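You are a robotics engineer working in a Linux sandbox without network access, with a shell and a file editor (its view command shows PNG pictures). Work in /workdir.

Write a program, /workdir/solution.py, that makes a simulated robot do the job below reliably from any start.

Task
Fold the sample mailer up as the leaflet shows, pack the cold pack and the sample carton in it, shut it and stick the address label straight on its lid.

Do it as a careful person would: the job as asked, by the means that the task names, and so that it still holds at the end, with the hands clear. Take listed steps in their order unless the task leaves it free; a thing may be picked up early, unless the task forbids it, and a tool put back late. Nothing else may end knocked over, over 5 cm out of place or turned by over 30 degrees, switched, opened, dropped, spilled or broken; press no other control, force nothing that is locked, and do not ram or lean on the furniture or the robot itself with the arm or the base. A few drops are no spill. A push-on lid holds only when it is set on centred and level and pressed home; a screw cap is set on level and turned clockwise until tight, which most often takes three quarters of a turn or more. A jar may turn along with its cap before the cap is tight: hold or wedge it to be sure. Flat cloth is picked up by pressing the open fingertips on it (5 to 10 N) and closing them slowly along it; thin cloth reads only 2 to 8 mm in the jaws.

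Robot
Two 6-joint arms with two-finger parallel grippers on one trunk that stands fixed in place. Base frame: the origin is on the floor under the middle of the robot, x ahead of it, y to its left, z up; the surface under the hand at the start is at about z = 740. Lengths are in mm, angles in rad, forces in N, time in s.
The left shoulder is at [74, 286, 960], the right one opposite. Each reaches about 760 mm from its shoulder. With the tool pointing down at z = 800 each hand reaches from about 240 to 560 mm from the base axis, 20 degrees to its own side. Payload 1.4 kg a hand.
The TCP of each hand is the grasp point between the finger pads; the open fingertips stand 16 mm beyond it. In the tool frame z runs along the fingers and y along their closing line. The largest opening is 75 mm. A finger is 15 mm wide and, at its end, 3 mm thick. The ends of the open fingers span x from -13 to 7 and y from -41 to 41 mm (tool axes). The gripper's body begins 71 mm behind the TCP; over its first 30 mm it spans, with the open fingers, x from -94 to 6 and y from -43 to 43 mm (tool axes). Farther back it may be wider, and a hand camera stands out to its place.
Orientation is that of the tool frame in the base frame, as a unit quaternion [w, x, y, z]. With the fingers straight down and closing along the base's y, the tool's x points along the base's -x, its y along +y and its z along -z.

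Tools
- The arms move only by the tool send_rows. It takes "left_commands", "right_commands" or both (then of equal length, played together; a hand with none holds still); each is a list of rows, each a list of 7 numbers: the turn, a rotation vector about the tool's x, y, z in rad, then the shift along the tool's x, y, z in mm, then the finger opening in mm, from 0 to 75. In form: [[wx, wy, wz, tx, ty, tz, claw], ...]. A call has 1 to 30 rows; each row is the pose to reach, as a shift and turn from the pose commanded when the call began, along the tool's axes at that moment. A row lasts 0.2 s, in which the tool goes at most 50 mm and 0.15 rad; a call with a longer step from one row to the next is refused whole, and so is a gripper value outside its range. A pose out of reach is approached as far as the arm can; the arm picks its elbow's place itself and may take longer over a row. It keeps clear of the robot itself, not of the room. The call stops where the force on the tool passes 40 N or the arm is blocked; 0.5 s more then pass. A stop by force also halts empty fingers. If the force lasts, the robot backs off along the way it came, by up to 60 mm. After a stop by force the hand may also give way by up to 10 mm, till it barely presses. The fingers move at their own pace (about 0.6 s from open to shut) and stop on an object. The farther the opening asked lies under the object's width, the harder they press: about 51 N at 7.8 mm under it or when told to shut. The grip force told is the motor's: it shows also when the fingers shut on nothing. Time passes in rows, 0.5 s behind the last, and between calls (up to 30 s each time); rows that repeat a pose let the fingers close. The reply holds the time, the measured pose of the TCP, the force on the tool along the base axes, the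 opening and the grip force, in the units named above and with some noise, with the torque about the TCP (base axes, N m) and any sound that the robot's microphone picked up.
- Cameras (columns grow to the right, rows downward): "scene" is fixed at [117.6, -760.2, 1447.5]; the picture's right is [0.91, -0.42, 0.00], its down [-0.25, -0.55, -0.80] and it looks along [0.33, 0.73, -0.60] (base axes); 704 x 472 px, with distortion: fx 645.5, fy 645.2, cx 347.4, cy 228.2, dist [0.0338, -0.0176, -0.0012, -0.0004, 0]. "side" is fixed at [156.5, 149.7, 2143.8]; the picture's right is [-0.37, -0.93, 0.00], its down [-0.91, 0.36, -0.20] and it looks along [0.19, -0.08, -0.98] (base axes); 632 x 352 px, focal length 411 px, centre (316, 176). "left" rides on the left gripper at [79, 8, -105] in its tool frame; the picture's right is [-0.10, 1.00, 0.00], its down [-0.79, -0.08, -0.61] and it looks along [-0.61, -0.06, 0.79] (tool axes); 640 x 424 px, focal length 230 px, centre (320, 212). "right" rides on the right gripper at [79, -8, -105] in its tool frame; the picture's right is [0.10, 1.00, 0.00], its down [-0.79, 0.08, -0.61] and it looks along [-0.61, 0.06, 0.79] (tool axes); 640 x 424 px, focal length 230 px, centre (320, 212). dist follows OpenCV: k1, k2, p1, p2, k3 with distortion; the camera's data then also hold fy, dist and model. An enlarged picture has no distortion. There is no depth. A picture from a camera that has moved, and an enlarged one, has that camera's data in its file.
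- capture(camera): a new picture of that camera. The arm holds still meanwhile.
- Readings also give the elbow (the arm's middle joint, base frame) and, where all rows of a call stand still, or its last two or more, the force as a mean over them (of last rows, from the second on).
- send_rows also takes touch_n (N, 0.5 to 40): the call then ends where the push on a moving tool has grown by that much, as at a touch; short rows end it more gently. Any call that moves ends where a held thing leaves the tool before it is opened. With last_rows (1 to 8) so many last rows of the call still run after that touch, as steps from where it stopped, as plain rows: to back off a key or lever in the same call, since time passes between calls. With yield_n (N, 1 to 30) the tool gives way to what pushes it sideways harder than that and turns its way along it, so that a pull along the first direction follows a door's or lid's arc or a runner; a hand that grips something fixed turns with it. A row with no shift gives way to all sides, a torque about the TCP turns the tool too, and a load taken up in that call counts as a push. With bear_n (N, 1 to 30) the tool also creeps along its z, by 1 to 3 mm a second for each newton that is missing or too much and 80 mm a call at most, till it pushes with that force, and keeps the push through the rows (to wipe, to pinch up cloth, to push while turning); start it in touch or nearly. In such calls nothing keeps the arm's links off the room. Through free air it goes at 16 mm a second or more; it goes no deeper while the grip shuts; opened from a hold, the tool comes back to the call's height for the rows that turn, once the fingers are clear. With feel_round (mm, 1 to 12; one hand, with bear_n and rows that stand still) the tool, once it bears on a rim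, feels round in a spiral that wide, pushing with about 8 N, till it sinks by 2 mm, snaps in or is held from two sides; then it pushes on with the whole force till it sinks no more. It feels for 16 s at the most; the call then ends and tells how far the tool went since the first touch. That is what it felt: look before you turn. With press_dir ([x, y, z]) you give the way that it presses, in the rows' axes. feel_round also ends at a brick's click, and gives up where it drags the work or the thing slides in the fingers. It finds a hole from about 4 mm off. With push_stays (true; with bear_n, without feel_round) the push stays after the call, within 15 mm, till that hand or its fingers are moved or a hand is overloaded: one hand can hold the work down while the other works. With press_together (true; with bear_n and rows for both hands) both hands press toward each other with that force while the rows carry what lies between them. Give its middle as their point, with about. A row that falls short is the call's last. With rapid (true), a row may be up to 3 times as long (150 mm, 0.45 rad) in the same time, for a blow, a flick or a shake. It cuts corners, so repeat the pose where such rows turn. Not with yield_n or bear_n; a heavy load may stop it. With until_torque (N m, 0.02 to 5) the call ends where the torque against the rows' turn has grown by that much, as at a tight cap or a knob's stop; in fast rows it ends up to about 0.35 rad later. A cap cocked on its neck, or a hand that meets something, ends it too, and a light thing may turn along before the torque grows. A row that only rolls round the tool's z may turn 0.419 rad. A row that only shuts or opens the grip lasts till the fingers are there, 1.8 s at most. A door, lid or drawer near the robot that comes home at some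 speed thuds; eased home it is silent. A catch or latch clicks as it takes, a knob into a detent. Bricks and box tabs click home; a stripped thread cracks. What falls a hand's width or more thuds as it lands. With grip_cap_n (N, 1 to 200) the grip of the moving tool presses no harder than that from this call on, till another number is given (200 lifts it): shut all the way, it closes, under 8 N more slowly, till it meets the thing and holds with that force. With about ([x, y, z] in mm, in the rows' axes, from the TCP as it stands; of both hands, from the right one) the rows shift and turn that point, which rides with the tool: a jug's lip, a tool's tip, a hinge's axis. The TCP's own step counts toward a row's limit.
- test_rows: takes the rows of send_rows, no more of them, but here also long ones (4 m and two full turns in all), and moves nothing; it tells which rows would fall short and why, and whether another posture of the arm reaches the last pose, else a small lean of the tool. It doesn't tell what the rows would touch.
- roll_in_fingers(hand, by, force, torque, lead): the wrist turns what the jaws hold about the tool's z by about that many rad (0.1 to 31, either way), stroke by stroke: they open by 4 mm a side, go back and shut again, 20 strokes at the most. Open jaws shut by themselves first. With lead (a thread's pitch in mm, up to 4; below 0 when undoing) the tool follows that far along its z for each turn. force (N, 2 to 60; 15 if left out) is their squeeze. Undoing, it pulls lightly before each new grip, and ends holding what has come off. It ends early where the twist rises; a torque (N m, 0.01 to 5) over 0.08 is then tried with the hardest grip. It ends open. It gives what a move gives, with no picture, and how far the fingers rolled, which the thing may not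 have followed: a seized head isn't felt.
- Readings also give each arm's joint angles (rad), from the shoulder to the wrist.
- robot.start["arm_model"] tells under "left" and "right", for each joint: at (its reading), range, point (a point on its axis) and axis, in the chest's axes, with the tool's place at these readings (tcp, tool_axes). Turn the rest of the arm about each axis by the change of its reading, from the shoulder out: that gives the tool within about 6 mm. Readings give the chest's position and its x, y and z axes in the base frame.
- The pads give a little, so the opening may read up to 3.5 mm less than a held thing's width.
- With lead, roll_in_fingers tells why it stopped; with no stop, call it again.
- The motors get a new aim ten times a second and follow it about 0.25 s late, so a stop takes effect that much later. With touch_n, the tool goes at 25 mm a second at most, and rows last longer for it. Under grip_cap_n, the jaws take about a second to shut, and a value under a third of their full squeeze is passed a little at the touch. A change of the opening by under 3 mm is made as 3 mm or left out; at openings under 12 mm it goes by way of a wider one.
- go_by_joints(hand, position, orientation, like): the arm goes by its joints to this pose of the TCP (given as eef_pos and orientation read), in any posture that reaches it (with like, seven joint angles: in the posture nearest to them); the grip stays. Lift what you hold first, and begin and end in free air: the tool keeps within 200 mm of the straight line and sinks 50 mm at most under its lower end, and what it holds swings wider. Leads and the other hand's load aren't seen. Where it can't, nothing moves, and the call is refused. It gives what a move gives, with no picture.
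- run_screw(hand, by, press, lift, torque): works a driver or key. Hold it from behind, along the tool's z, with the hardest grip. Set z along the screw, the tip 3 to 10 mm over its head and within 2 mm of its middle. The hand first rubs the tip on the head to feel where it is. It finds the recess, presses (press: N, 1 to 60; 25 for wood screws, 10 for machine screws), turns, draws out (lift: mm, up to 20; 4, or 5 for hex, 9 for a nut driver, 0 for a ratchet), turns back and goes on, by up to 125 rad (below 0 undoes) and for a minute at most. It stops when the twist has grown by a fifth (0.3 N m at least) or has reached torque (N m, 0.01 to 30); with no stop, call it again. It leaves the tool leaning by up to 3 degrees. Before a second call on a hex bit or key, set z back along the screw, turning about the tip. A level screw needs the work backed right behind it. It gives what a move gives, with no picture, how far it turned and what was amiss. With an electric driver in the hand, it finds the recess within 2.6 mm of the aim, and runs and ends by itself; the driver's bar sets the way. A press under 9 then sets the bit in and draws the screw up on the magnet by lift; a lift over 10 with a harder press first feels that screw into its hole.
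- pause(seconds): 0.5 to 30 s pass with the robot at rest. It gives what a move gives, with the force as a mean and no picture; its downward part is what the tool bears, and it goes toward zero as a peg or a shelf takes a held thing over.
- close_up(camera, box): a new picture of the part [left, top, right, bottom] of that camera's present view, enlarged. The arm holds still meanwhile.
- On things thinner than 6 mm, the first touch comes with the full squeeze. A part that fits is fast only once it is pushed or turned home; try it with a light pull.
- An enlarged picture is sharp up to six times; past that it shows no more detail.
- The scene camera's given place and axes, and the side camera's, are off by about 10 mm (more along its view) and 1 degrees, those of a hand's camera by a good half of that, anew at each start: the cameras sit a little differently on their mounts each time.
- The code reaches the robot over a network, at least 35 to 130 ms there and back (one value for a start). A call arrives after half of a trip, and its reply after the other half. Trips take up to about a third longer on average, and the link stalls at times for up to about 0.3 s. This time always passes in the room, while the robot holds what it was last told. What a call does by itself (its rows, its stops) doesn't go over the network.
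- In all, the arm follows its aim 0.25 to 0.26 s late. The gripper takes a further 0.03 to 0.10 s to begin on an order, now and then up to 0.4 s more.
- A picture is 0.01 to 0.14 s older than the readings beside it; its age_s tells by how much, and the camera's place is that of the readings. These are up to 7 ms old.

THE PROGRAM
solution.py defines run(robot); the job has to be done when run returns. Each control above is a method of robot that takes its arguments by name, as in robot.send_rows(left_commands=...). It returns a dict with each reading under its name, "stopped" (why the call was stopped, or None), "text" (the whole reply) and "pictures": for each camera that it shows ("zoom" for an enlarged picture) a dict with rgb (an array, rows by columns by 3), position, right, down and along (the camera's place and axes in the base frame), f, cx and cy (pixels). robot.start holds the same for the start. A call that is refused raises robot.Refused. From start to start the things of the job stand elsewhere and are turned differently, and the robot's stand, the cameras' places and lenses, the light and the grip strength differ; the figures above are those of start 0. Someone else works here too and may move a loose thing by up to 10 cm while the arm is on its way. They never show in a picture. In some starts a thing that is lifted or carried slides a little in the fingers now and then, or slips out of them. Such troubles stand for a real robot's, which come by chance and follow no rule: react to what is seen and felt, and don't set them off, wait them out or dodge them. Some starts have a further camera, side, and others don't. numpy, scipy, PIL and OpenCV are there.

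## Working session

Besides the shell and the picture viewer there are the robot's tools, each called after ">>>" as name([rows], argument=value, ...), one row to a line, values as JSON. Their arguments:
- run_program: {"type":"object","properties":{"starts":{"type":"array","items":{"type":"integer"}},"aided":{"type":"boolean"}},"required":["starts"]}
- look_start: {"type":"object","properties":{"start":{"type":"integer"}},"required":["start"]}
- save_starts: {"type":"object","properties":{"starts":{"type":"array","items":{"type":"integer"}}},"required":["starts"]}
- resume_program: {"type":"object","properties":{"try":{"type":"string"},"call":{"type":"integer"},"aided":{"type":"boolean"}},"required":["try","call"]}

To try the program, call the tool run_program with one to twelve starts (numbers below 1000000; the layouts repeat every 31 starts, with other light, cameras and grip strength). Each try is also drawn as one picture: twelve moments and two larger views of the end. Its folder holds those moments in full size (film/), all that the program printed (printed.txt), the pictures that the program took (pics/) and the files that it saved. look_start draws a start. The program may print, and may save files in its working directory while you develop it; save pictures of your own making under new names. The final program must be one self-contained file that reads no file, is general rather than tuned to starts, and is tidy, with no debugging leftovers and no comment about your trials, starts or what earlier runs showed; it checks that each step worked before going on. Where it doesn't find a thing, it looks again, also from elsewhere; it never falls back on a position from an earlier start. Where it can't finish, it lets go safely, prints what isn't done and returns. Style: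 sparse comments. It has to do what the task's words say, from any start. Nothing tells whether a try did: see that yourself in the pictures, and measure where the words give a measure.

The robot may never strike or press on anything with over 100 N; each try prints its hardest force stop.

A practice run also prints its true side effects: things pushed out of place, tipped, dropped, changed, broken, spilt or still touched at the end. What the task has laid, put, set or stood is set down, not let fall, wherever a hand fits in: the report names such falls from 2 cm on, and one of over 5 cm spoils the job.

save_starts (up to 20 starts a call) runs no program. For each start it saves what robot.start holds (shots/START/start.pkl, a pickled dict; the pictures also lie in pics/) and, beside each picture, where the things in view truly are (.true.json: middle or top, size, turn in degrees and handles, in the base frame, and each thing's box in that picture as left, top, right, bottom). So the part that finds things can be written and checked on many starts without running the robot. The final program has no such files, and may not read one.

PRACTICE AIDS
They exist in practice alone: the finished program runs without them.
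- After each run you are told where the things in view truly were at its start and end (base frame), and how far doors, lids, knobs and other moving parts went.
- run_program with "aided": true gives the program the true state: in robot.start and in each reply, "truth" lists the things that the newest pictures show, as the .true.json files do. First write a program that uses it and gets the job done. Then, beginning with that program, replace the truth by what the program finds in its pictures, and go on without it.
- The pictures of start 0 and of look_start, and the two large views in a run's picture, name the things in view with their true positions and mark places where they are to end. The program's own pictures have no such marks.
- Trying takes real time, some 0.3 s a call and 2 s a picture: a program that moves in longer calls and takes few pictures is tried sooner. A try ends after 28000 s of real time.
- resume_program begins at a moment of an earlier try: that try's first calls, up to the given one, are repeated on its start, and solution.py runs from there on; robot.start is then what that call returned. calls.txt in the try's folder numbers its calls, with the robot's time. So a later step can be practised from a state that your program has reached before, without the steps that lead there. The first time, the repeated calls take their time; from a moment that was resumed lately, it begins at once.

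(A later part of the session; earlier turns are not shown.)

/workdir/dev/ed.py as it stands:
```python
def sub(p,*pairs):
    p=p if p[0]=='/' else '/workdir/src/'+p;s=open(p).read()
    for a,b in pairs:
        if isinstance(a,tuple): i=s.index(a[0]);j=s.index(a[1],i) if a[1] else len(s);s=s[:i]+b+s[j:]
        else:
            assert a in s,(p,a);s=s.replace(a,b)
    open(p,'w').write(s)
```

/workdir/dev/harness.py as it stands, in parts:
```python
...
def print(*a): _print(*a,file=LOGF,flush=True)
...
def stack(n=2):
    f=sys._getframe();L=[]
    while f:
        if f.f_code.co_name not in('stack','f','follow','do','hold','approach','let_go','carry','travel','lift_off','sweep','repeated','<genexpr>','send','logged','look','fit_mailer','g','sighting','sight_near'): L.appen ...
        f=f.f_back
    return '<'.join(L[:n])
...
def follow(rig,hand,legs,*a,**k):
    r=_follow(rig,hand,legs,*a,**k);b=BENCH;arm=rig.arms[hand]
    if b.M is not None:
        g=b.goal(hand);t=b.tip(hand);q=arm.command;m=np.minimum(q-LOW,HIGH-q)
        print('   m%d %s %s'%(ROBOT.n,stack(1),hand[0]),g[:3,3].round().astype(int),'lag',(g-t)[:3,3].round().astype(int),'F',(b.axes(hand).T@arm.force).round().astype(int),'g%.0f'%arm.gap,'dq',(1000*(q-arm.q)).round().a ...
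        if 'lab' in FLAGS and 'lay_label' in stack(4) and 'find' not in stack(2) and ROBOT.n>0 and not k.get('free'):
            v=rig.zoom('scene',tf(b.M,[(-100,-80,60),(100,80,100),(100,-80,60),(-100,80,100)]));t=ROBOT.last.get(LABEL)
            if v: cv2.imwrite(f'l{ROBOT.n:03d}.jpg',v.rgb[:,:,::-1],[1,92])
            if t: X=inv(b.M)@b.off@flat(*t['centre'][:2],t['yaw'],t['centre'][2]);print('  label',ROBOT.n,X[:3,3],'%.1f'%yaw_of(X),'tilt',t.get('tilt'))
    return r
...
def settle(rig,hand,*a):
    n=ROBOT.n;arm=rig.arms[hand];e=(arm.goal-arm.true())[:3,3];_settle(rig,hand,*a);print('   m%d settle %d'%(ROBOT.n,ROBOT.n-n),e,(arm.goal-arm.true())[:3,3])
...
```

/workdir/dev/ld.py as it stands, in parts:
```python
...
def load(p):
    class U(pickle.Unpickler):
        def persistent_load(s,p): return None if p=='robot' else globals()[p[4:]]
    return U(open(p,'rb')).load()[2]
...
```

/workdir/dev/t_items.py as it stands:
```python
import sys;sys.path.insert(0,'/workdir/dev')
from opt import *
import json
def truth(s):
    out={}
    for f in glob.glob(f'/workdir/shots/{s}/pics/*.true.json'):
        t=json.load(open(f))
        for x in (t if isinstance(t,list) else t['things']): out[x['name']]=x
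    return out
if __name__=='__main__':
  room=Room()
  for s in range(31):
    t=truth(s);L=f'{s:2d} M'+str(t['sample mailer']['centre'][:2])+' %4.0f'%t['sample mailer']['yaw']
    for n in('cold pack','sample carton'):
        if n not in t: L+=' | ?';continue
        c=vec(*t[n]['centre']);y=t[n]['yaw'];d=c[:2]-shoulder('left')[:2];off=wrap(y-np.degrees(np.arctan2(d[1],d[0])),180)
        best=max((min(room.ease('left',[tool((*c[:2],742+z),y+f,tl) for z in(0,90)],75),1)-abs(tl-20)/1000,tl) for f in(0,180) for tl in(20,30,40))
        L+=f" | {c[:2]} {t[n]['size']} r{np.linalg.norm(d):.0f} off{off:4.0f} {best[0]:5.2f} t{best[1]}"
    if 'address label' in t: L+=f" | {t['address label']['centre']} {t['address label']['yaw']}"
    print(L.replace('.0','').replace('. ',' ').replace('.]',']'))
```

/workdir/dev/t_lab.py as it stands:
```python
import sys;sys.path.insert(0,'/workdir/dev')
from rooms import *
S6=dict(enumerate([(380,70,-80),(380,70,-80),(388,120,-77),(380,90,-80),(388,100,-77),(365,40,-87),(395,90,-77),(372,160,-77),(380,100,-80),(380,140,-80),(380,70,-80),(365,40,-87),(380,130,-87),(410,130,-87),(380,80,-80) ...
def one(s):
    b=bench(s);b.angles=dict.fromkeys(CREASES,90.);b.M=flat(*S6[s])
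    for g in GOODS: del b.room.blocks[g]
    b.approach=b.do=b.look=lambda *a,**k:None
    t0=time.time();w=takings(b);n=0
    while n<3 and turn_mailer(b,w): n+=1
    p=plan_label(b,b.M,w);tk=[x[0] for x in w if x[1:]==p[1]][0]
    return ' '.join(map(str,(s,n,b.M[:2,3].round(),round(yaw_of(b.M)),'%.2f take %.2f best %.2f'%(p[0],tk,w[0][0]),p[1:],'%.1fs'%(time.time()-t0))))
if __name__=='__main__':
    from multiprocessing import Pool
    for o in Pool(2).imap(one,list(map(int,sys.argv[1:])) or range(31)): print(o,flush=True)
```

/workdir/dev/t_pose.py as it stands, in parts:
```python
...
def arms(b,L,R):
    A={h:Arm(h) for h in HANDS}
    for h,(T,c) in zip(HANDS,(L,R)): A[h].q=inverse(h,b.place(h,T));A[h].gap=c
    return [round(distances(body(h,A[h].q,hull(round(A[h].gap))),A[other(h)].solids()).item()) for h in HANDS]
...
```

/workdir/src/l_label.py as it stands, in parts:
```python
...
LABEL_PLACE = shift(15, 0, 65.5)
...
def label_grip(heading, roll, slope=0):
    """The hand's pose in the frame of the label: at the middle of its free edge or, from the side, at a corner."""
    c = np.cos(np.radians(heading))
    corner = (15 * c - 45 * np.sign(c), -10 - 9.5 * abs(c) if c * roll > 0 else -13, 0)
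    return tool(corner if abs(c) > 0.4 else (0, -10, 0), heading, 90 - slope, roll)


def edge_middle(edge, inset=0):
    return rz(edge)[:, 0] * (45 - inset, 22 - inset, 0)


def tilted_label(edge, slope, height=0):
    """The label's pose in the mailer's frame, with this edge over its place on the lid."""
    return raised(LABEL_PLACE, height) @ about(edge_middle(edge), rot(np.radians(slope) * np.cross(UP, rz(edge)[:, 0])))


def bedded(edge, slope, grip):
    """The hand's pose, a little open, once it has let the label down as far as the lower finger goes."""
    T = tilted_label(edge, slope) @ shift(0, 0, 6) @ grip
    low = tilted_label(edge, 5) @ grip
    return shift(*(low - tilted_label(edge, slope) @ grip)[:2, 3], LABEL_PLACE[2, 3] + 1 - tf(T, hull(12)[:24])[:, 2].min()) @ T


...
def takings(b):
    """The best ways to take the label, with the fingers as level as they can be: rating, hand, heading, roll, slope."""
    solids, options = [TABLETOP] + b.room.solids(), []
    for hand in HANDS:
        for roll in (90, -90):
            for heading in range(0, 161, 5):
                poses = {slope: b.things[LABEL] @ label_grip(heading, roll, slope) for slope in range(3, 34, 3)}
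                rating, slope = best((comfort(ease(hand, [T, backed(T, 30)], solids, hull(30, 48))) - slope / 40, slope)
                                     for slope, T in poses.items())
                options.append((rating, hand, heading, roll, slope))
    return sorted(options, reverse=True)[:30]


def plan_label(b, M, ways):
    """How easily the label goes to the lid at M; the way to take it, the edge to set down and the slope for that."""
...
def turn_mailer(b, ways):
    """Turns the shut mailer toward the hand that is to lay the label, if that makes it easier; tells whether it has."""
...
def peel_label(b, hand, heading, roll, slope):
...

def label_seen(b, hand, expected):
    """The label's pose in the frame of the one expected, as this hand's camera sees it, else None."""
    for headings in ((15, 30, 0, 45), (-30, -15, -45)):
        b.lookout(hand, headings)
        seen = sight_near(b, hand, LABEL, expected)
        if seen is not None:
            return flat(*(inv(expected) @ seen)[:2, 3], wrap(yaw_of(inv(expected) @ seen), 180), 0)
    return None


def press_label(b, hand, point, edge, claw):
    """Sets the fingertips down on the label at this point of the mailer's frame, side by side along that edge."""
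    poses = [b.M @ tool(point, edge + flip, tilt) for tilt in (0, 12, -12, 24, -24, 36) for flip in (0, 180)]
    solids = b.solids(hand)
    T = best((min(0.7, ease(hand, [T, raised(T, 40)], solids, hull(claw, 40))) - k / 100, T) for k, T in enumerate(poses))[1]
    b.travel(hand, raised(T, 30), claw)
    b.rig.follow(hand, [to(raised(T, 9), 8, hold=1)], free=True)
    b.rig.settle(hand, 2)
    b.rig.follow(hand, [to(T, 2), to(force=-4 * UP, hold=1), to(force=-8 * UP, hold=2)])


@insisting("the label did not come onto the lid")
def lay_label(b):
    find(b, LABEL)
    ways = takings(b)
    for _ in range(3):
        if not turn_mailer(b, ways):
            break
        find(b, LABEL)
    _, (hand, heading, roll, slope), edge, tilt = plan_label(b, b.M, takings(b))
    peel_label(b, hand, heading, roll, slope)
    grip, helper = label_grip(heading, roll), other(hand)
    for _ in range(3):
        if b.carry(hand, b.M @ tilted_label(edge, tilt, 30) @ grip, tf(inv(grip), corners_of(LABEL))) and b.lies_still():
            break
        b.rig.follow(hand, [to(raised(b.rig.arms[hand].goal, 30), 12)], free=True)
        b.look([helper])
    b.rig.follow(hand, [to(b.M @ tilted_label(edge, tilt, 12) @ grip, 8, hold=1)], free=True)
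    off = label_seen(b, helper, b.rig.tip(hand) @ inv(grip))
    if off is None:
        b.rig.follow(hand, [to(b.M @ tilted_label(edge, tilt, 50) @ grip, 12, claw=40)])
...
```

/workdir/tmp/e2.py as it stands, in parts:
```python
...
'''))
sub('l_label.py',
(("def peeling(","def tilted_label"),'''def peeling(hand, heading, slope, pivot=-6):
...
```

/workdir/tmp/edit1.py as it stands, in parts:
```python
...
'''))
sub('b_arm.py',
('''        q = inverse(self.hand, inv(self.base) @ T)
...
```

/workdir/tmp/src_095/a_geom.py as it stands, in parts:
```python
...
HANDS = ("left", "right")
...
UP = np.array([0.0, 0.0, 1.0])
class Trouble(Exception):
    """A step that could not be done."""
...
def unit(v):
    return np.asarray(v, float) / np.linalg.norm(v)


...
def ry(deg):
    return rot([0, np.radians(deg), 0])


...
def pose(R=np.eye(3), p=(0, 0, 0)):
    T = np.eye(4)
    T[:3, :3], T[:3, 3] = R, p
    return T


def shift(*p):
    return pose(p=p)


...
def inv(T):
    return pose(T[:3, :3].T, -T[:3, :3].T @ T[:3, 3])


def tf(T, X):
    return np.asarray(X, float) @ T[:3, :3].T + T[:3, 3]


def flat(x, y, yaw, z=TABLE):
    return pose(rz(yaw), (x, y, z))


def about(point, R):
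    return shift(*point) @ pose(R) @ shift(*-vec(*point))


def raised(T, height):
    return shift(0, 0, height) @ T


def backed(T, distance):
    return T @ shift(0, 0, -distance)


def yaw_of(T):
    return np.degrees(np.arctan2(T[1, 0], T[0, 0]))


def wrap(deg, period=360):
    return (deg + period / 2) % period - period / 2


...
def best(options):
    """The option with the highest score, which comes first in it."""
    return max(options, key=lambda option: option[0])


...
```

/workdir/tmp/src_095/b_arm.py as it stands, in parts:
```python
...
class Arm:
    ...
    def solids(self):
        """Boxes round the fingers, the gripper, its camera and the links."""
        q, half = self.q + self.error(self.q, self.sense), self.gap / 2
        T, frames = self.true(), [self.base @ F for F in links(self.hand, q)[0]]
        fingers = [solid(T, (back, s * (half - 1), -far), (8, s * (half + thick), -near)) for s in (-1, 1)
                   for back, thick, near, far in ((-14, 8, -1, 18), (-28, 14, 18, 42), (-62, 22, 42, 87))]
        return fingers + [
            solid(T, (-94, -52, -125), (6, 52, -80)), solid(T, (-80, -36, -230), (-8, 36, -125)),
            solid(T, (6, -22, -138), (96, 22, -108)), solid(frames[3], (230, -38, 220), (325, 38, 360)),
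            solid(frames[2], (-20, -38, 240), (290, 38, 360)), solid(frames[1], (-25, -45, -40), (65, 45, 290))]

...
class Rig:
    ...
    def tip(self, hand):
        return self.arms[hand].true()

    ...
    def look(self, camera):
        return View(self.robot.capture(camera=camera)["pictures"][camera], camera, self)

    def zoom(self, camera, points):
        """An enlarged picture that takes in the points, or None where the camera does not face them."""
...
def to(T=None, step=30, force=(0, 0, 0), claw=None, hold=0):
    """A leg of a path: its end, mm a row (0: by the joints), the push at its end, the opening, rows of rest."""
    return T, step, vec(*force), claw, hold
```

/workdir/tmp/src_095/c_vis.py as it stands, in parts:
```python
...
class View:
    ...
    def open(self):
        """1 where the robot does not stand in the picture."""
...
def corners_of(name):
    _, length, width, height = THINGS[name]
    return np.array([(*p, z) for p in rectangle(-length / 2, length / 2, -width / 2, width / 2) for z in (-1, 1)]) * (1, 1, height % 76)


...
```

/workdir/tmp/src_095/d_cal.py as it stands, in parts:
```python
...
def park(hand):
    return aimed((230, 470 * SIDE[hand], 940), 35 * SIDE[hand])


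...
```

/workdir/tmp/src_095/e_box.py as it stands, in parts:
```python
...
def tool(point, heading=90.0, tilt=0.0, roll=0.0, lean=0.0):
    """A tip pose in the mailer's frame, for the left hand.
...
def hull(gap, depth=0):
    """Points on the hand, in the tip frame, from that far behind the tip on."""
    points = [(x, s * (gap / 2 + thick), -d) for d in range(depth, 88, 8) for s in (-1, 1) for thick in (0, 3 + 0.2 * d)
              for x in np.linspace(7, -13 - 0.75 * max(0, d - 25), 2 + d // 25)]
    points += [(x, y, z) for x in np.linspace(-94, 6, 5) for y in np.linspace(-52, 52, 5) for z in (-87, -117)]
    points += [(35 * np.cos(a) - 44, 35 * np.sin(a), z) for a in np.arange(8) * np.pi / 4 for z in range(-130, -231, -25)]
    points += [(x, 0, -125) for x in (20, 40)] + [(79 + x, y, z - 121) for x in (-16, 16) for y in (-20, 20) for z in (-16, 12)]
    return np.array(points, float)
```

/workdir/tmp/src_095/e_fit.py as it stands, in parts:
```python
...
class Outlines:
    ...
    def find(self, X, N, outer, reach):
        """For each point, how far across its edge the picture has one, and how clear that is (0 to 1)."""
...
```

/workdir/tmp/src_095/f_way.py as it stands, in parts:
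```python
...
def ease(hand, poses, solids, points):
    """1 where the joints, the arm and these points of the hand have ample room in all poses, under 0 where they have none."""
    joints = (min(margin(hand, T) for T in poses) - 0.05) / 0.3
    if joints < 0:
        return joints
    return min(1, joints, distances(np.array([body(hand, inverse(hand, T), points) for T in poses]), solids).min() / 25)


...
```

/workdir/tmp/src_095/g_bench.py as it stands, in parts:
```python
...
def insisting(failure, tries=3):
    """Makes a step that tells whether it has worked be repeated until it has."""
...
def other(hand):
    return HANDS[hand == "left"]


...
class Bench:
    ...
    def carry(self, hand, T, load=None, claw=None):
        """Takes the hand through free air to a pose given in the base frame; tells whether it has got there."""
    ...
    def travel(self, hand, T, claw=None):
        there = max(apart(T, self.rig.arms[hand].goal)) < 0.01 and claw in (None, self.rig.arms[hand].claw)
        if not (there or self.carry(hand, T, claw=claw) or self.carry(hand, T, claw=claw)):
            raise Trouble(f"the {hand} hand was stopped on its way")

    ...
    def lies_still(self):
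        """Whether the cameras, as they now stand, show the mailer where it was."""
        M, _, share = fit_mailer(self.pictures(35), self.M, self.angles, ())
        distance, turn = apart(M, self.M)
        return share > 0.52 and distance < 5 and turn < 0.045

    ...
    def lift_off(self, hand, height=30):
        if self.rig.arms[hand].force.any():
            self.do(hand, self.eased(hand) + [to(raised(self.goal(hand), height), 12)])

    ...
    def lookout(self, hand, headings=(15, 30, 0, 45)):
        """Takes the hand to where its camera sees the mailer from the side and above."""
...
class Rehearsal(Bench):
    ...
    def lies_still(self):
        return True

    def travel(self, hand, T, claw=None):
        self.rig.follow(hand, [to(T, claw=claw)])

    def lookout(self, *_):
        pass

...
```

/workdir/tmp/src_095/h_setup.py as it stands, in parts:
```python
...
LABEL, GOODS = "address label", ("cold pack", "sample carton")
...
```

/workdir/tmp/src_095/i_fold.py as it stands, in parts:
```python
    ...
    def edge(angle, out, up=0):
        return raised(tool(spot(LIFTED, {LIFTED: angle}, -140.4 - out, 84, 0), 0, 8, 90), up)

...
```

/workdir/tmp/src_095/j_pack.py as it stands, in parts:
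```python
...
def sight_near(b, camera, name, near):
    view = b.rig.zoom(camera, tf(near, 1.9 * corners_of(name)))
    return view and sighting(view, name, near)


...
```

View /workdir/tmp/m.png

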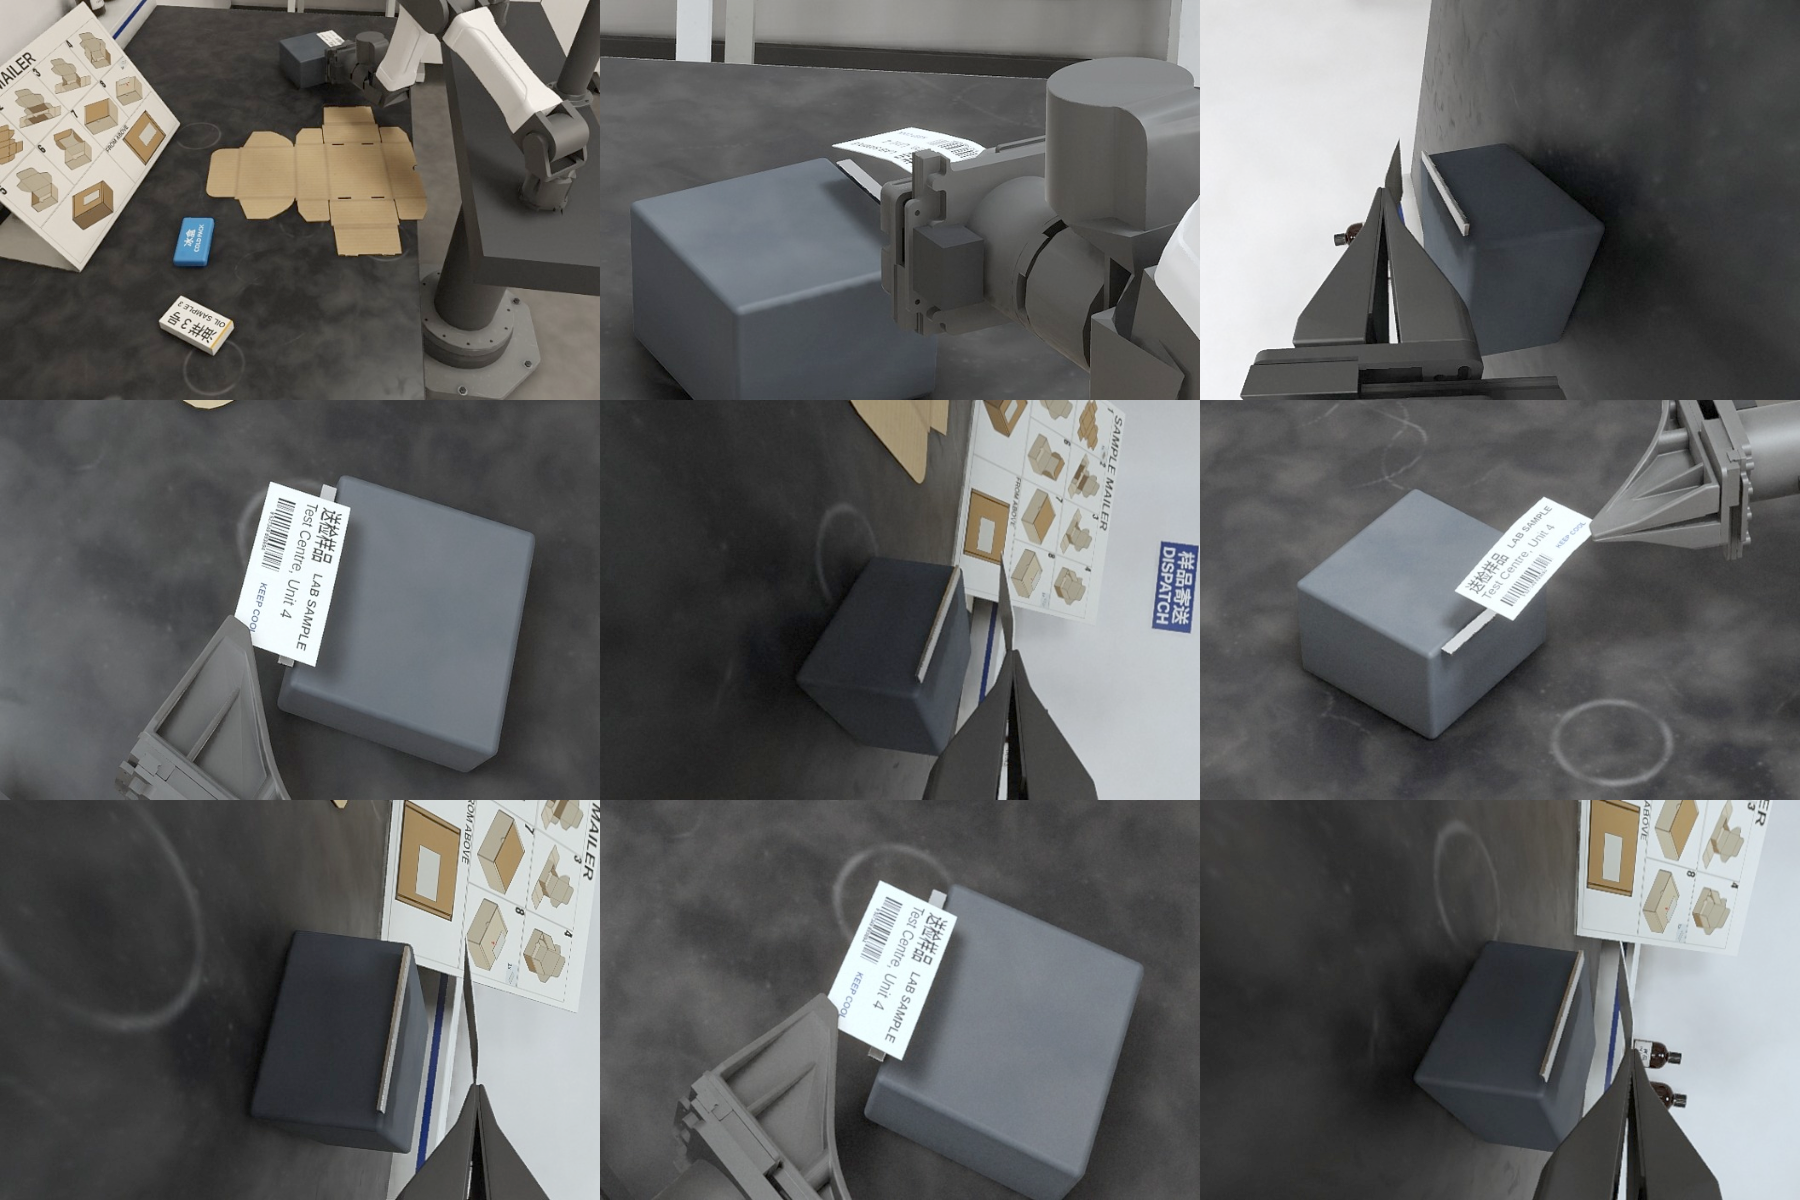

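```bash
cd /workdir && ls runs/096_start1/pics | tail -12; tail -12 runs/096_start1/calls.txt | cut -c1-200; cat $(ls runs/096_start1/pics/*.json | tail -2 | head -1); grep -n "hull\|FINGER" dev/*.py | head
```

```text
082_zoom.json
082_zoom.png
083_zoom.json
083_zoom.png
085_zoom.json
085_zoom.png
086_zoom.json
086_zoom.png
088_zoom.json
088_zoom.png
089_zoom.json
089_zoom.png
60 126.8 s send_rows
61 126.9 s close_up
62 127.0 s close_up
63 128.9 s send_rows
64 129.0 s close_up
65 129.1 s close_up
66 130.7 s send_rows
67 130.8 s close_up
68 130.8 s close_up
69 132.8 s send_rows
70 132.9 s close_up
71 133.0 s close_up
{"position": [407.4, -488.8, 1685.5], "right": [0.9814, -0.1919, 0.0], "down": [-0.1642, -0.8397, -0.5177], "along": [0.0993, 0.5081, -0.8556], "f": 1840.3, "cx": 94.5, "cy": -408.0, "age_s": 0.036}dev/chk.py:10:    T=for_hand(hand,T);H=hull(gap);P=tf(T,H[H[:,2]<-depth])
dev/chk.py:17:    if other is not None: s+=' other %.0f'%np.linalg.norm(P[:,None]-tf(other,hull(0))[None],axis=2).min()
dev/dry.py:39:        P=body(h,q,hull(round(claw),24));Pc=body(h,c,hull(round(claw),24))
dev/harness_old.py:61:        H=hull(b.rig.arms[h].claw);P=tf(inv(b.M)@b.rig.arms[h].goal,H[H[:,2]<-28]);ds={}
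dev/opt.py:7:    H=hull(claw);pts=links(h,q)[1]
dev/opt.py:17:    H=hull(gap);return np.vstack([P,H[H[:,2]<-118],H[-8:]])
dev/t_choose.py:10:        mg=min(margin(h,M@T) for h,T,c in poses);P=np.vstack([body(h,inverse(h,M@T),hull(c)) for h,T,c in poses if inverse(h,M@T) is not None]+[tf(M,ml)])
dev/t_choose.py:12:        W=[(distances(body(h,inverse(h,M@T),hull(c)),[b.room.blocks['feeder'].solid()]+b.room.overhang),h,T[:3,3]) for h,T,c in poses];w=min(W,key=lambda w:w[0])
dev/t_foot.py:14:        P=tf(inv(M),body(h,q,hull(round(claw))));out.setdefault((w[-1],n,h),[]).append(P[P[:,2]<110])
dev/t_limit.py:24:        v=[100*margin(h,M@T)]+([distances(body(h,q,hull(c)),[x]) for x in(BEAM,b.room.blocks['feeder'].solid(),b.room.blocks['leaflet'].solid())] if q is not None else [99]*3)
```

```bash
cd /workdir && cat > tmp/t7.py <<'E'
import sys;sys.path.insert(0,'/workdir/dev')
from t_items import *
ims=[]
for s,lab,way,z in ((1,(543,-312,-119),(160,-90,6),861),(10,(486,-392,-127),(155,-90,6),860),(6,(641,-278,-96),(140,-90,3),862)):
    f=sorted(glob.glob(f'/workdir/runs/096_start{s}/pics/*zoom.json'))[-2];c=json.load(open(f));im=cv2.imread(f[:-4]+'png')
    C=pose(np.stack([c[k] for k in('right','down','along')],1),c['position'])
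    T=raised(backed(flat(*lab,816)@label_grip(*way),15),45)
    print(s,'eye in tip frame',unit(tf(inv(T),C[:3,3])))
    x,d=np.meshgrid(np.arange(-120,60,.3),np.arange(-70,130,.3));X=tf(inv(C)@T,np.stack([x,0*x,-d],-1));uv=X[...,:2]/X[...,2:]*c['f']+(c['cx'],c['cy'])
    r=(255*(cv2.remap(im,uv.astype(np.float32),None,1)/255)**.6).astype(np.uint8)
    for k in range(0,600,33): r[:,k]//=2
    for k in range(0,660,33): r[k]//=2
    ims.append(r)
cv2.imwrite('/workdir/tmp/m.png',np.hstack(ims))
E
python tmp/t7.py
```

```text
1 eye in tip frame [-0.1  1.  -0.3]
10 eye in tip frame [-0.2  0.9 -0.4]
6 eye in tip frame [0.7 0.7 0.2]
```

View /workdir/tmp/m.png

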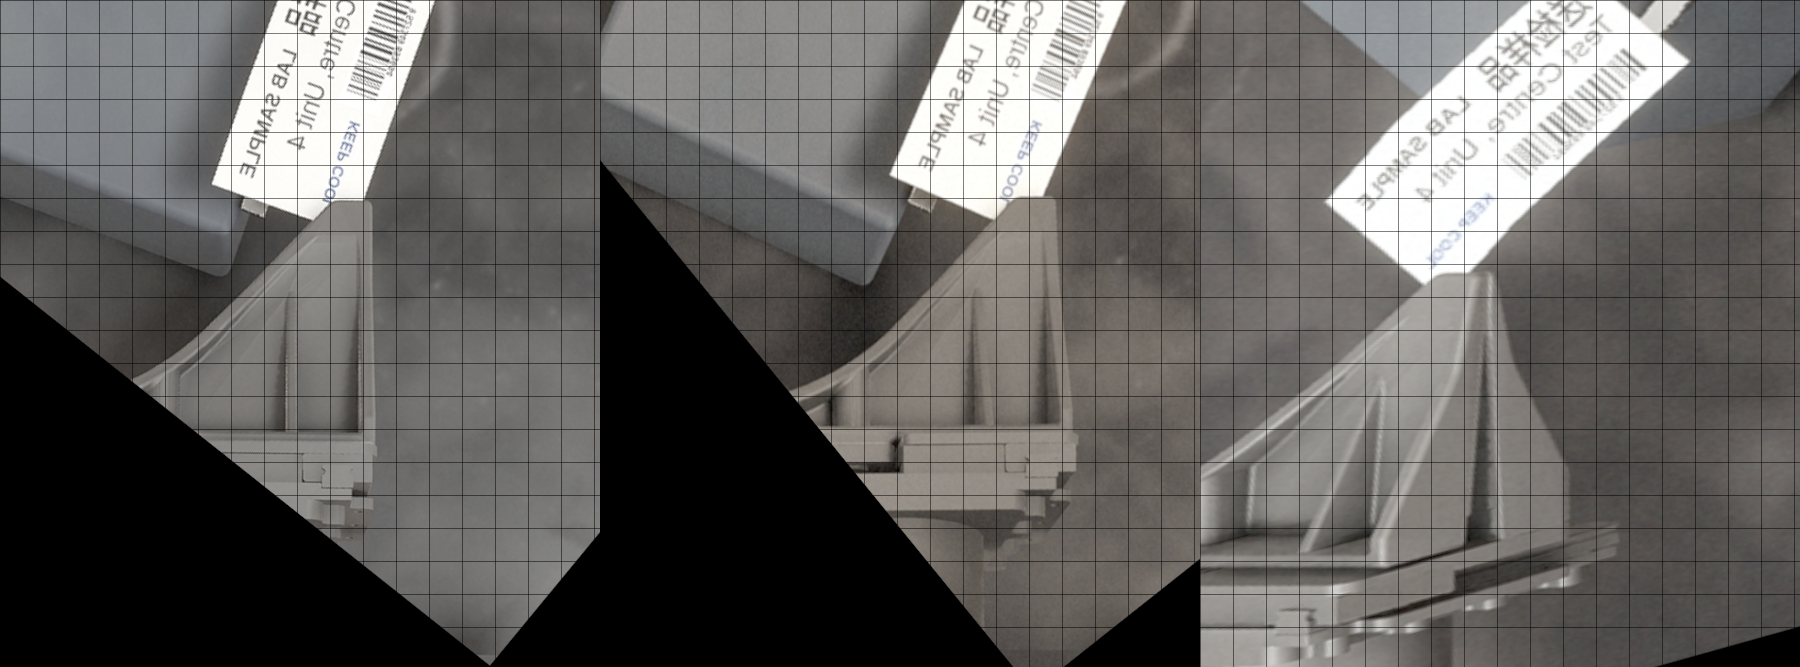

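```bash
cd /workdir && cat > tmp/e.py <<'E'
import sys;sys.path.insert(0,'/workdir/dev')
from ed import sub
sub('e_box.py',('np.linspace(7, -13 - 0.75 * max(0, d - 25), 2 + d // 25)','np.linspace(7, -7 - d, 2 + d // 18)'))
sub('b_arm.py',('((-14, 8, -1, 18), (-28, 14, 18, 42), (-62, 22, 42, 87))','((-18, 8, -1, 18), (-40, 14, 18, 42), (-80, 22, 42, 87))'))
sub('l_label.py',
('corner = (15 * c - 45 * np.sign(c), -10 - 9.5 * abs(c) if c * roll > 0 else -13, 0)','corner = (14 * c - 45 * np.sign(c), -10 - 9 * c * c if c * roll > 0 else -13, 0)'),
('''        for roll in (90, -90):
            for heading in range(0, 161, 5):
''','''        for roll, headings in ((90, range(25, 181, 5)), (-90, range(-5, 156, 5))):
            for heading in headings:
'''),
('solids, hull(30, 48))) - slope / 40','solids, hull(30, 80))) - slope / 40'))
E
python tmp/e.py; time python dev/t_lab.py
```

```text
0 0 [380.  70.] -80 0.75 take 0.50 best 0.51 (('left', 25, 90, 3), 0, 25) 1.9s
1 0 [380.  70.] -80 0.80 take 0.48 best 0.48 (('left', 55, -90, 3), 90, 36) 2.3s
2 0 [388. 120.] -77 0.55 take 0.18 best 0.44 (('right', 110, -90, 15), 90, 24) 1.6s
3 0 [380.  90.] -80 0.77 take 0.53 best 0.53 (('left', 55, -90, 3), 90, 36) 2.1s
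4 0 [388. 100.] -77 0.85 take 0.50 best 0.53 (('right', 100, 90, 3), 90, 36) 1.5s
5 0 [365.  40.] -87 0.76 take 0.51 best 0.53 (('left', 25, 90, 3), 0, 25) 2.0s
6 0 [395.  90.] -77 0.86 take 0.49 best 0.53 (('right', 150, 90, 3), 90, 36) 2.5s
7 0 [372. 160.] -77 0.57 take 0.22 best 0.33 (('right', 125, -90, 12), 90, 30) 1.8s
8 0 [380. 100.] -80 0.48 take 0.19 best 0.26 (('right', 110, -90, 15), 90, 24) 1.6s
9 0 [380. 140.] -80 0.94 take 0.53 best 0.53 (('left', 115, -90, 3), 90, 24) 2.1s
10 0 [380.  70.] -80 0.68 take 0.35 best 0.41 (('right', 155, -90, 9), 180, 20) 2.2s
11 0 [365.  40.] -87 0.80 take 0.48 best 0.53 (('left', 50, -90, 3), 90, 36) 2.0s
12 0 [380. 130.] -87 0.84 take 0.53 best 0.53 (('left', 95, -90, 3), 90, 36) 2.0s
13 0 [410. 130.] -87 0.92 take 0.53 best 0.53 (('left', 75, -90, 3), 90, 30) 2.1s
14 0 [380.  80.] -80 0.80 take 0.48 best 0.53 (('left', 55, -90, 3), 90, 36) 2.2s
15 0 [380. 130.] -80 0.67 take 0.42 best 0.49 (('left', 25, 90, 6), 0, 25) 2.2s
16 0 [380. 130.] -80 0.76 take 0.51 best 0.53 (('left', 25, 90, 3), 0, 25) 1.6s
17 0 [380.  70.] -80 0.75 take 0.49 best 0.49 (('right', 110, -90, 3), 90, 24) 1.9s
18 0 [358.  30.] -90 0.77 take 0.52 best 0.52 (('left', 25, 90, 3), 0, 25) 1.9s
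19 0 [380. 110.] -80 0.76 take 0.51 best 0.53 (('left', 25, 90, 3), 0, 25) 2.0s
20 0 [380. 110.] -80 0.01 take -0.34 best -0.34 (('right', 125, -90, 27), 90, 30) 2.2s
21 0 [395. 140.] -74 0.74 take 0.50 best 0.53 (('left', 25, 90, 3), 0, 25) 2.0s
22 0 [380.  80.] -80 0.83 take 0.51 best 0.53 (('left', 55, -90, 3), 90, 36) 2.4s
23 0 [380. 110.] -80 0.76 take 0.51 best 0.53 (('left', 25, 90, 3), 0, 25) 2.2s
24 0 [380. 100.] -80 0.80 take 0.48 best 0.53 (('left', 70, -90, 3), 90, 36) 2.0s
25 0 [380. 110.] -80 0.77 take 0.52 best 0.53 (('left', 25, 90, 3), 0, 25) 1.9s
26 0 [425.  80.] -80 0.73 take 0.34 best 0.51 (('right', 120, -90, 9), 90, 24) 2.4s
27 0 [380. 110.] -80 0.85 take 0.53 best 0.53 (('left', 70, -90, 3), 90, 36) 2.1s
28 0 [380. 110.] -80 0.76 take 0.52 best 0.53 (('left', 25, 90, 3), 0, 25) 2.2s
29 0 [380.  70.] -80 0.83 take 0.51 best 0.51 (('left', 55, -90, 3), 90, 36) 2.3s
30 0 [380. 110.] -80 0.81 take 0.48 best 0.53 (('left', 70, -90, 3), 90, 36) 1.9s
real	0m32.820s
user	1m3.774s
sys	0m0.174s
```

```bash
cd /workdir && cat > tmp/e.py <<'E'
import sys;sys.path.insert(0,'/workdir/dev')
from ed import sub
sub('l_label.py',
(('def label_seen(b, hand, expected):',None),'''def label_seen(b, hand, expected):
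    """The label's pose in the frame of the one expected, as this hand's camera sees it, else None."""
    for headings in ((15, 0, 30, 45), (-30, -15, -45)):
        b.lookout(hand, headings)
        seen = sight_near(b, hand, LABEL, expected)
        if seen is not None:
            return flat(*(inv(expected) @ seen)[:2, 3], wrap(yaw_of(inv(expected) @ seen), 180), 0)
    return None


def bring_label(b, hand, grip, above):
    """Carries the label to this pose over the lid; gives the grip as the other hand's camera shows it."""
    for _ in range(3):
        if b.carry(hand, b.M @ above @ grip, tf(inv(grip), corners_of(LABEL))) and b.lies_still():
            break
        b.rig.follow(hand, [to(raised(b.rig.arms[hand].goal, 30), 12)], free=True)
        b.look([other(hand)])
    end = np.sign(grip[0, 3])
    droop = about((25 * end, 0, 0), ry(-9 * end))
    off = label_seen(b, other(hand), b.rig.tip(hand) @ inv(grip) @ droop)
    return grip if off is None else inv(off) @ grip


def press_label(b, hand, point, edge, claw):
    """Sets the fingertips down on the label at this point of the mailer's frame, side by side along that edge."""
    poses = [b.M @ tool(point, edge + flip, tilt) for tilt in (0, 12, -12, 24, -24, 36) for flip in (0, 180)]
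    solids = b.solids(hand)
    T = best((min(0.7, ease(hand, [T, raised(T, 40)], solids, hull(claw, 40))) - k / 100, T) for k, T in enumerate(poses))[1]
    b.travel(hand, raised(T, 35), claw)
    b.rig.follow(hand, [to(raised(T, 9), 8, hold=1)], free=True)
    b.rig.settle(hand, 2)
    b.rig.follow(hand, [to(T, 2), to(force=-4 * UP, hold=1), to(force=-8 * UP, hold=2)])


def lay_label(b, hand, grip, edge, tilt):
    """Sets the label down on its edge, where the other hand pins it while the fingers let it down and draw out."""
    touching, helper = tilted_label(edge, tilt), other(hand)
    b.rig.follow(hand, [to(b.M @ raised(touching, 17) @ grip, 4, hold=1)], free=True)
    b.rig.settle(hand, 1.5)
    b.rig.follow(hand, [to(b.M @ touching @ grip, 2, hold=1)])
    pin, low = tf(touching, edge_middle(edge, 8)), b.M @ bedded(edge, tilt, grip)
    press_label(b, helper, pin, edge, 44 if edge == 90 else 20)
    away = unit((low[:3, 3] - tf(b.M, pin)) * (1, 1, 0))
    b.rig.follow(hand, [to(b.M @ touching @ shift(0, 0, 6) @ grip, 3, claw=12, hold=3), to(low, 2, hold=1),
                        to(shift(*30 * away) @ low, 2, hold=1), to(shift(*36 * away + 40 * UP) @ low, 8)])
    b.lift_off(helper)
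    b.travel(hand, park(hand))
    for y, claw in ((0, 0), (-12, 64), (12, 64)):
        press_label(b, helper, tf(LABEL_PLACE, (0, y, 0.5)), 90, claw)
        b.lift_off(helper)


@insisting("the label did not come onto the lid")
def stick_label(b):
    for last in (False, False, True):
        find(b, LABEL)
        ways = takings(b)
        if last or not turn_mailer(b, ways):
            break
    _, (hand, heading, roll, slope), edge, tilt = plan_label(b, b.M, ways)
    peel_label(b, hand, heading, roll, slope)
    grip = bring_label(b, hand, label_grip(heading, roll), tilted_label(edge, tilt, 32))
    lay_label(b, hand, grip, edge, tilt)
    b.look(HANDS)
    for hand in HANDS:
        off = label_seen(b, hand, b.M @ LABEL_PLACE)
        if off is not None:
            if abs(yaw_of(off)) > 6:
                raise Trouble("the label does not lie straight on the lid")
            return True
    return False
'''))
E
python tmp/e.py; sed -i "s/'lay_label' in stack(4) and 'find' not in stack(2)/any(x in stack(4) for x in('lay_label','peel_label'))/" dev/harness.py; grep -n "lay_label" dev/harness.py; python dev/build.py dev keep quiet lab runs/094_start20/ck_9.pkl; grep CK runs/094_start20/log.txt
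```

```text
156:        if 'lab' in FLAGS and any(x in stack(4) for x in('lay_label','peel_label')) and ROBOT.n>0 and not k.get('free'):
CK 1 call 48 pics 23 75s
CK 2 call 48 pics 23 89s
CK 3 call 136 pics 39 201s
CK 4 call 246 pics 78 519s
CK 5 call 336 pics 106 959s
CK 6 call 448 pics 145 1371s
CK 7 call 506 pics 165 1466s
CK 8 call 553 pics 189 1632s
CK 9 call 629 pics 211 1805s
```

```bash
cd /workdir && ls && ls runs | tail -20 && wc -l src/*.py && nproc
```

```text
dev
pics
runs
shots
solution.py
src
src_old
start0
tmp
091_start0
091_start5
092_start0
092_start5
093_start15
093_start21
093_start3
093_start9
094_start1
094_start13
094_start20
094_start9
095_start15
095_start20
095_start21
095_start5
096_start1
096_start10
096_start6
096_start7
   218 src/a_geom.py
   211 src/b_arm.py
   269 src/c_vis.py
   109 src/d_cal.py
    72 src/e_box.py
   162 src/e_fit.py
   140 src/f_room.py
    88 src/f_way.py
   292 src/g_bench.py
   261 src/h_setup.py
   364 src/i_fold.py
   133 src/j_pack.py
   127 src/k_shut.py
   167 src/l_label.py
    41 src/m_run.py
  2654 total
2
```

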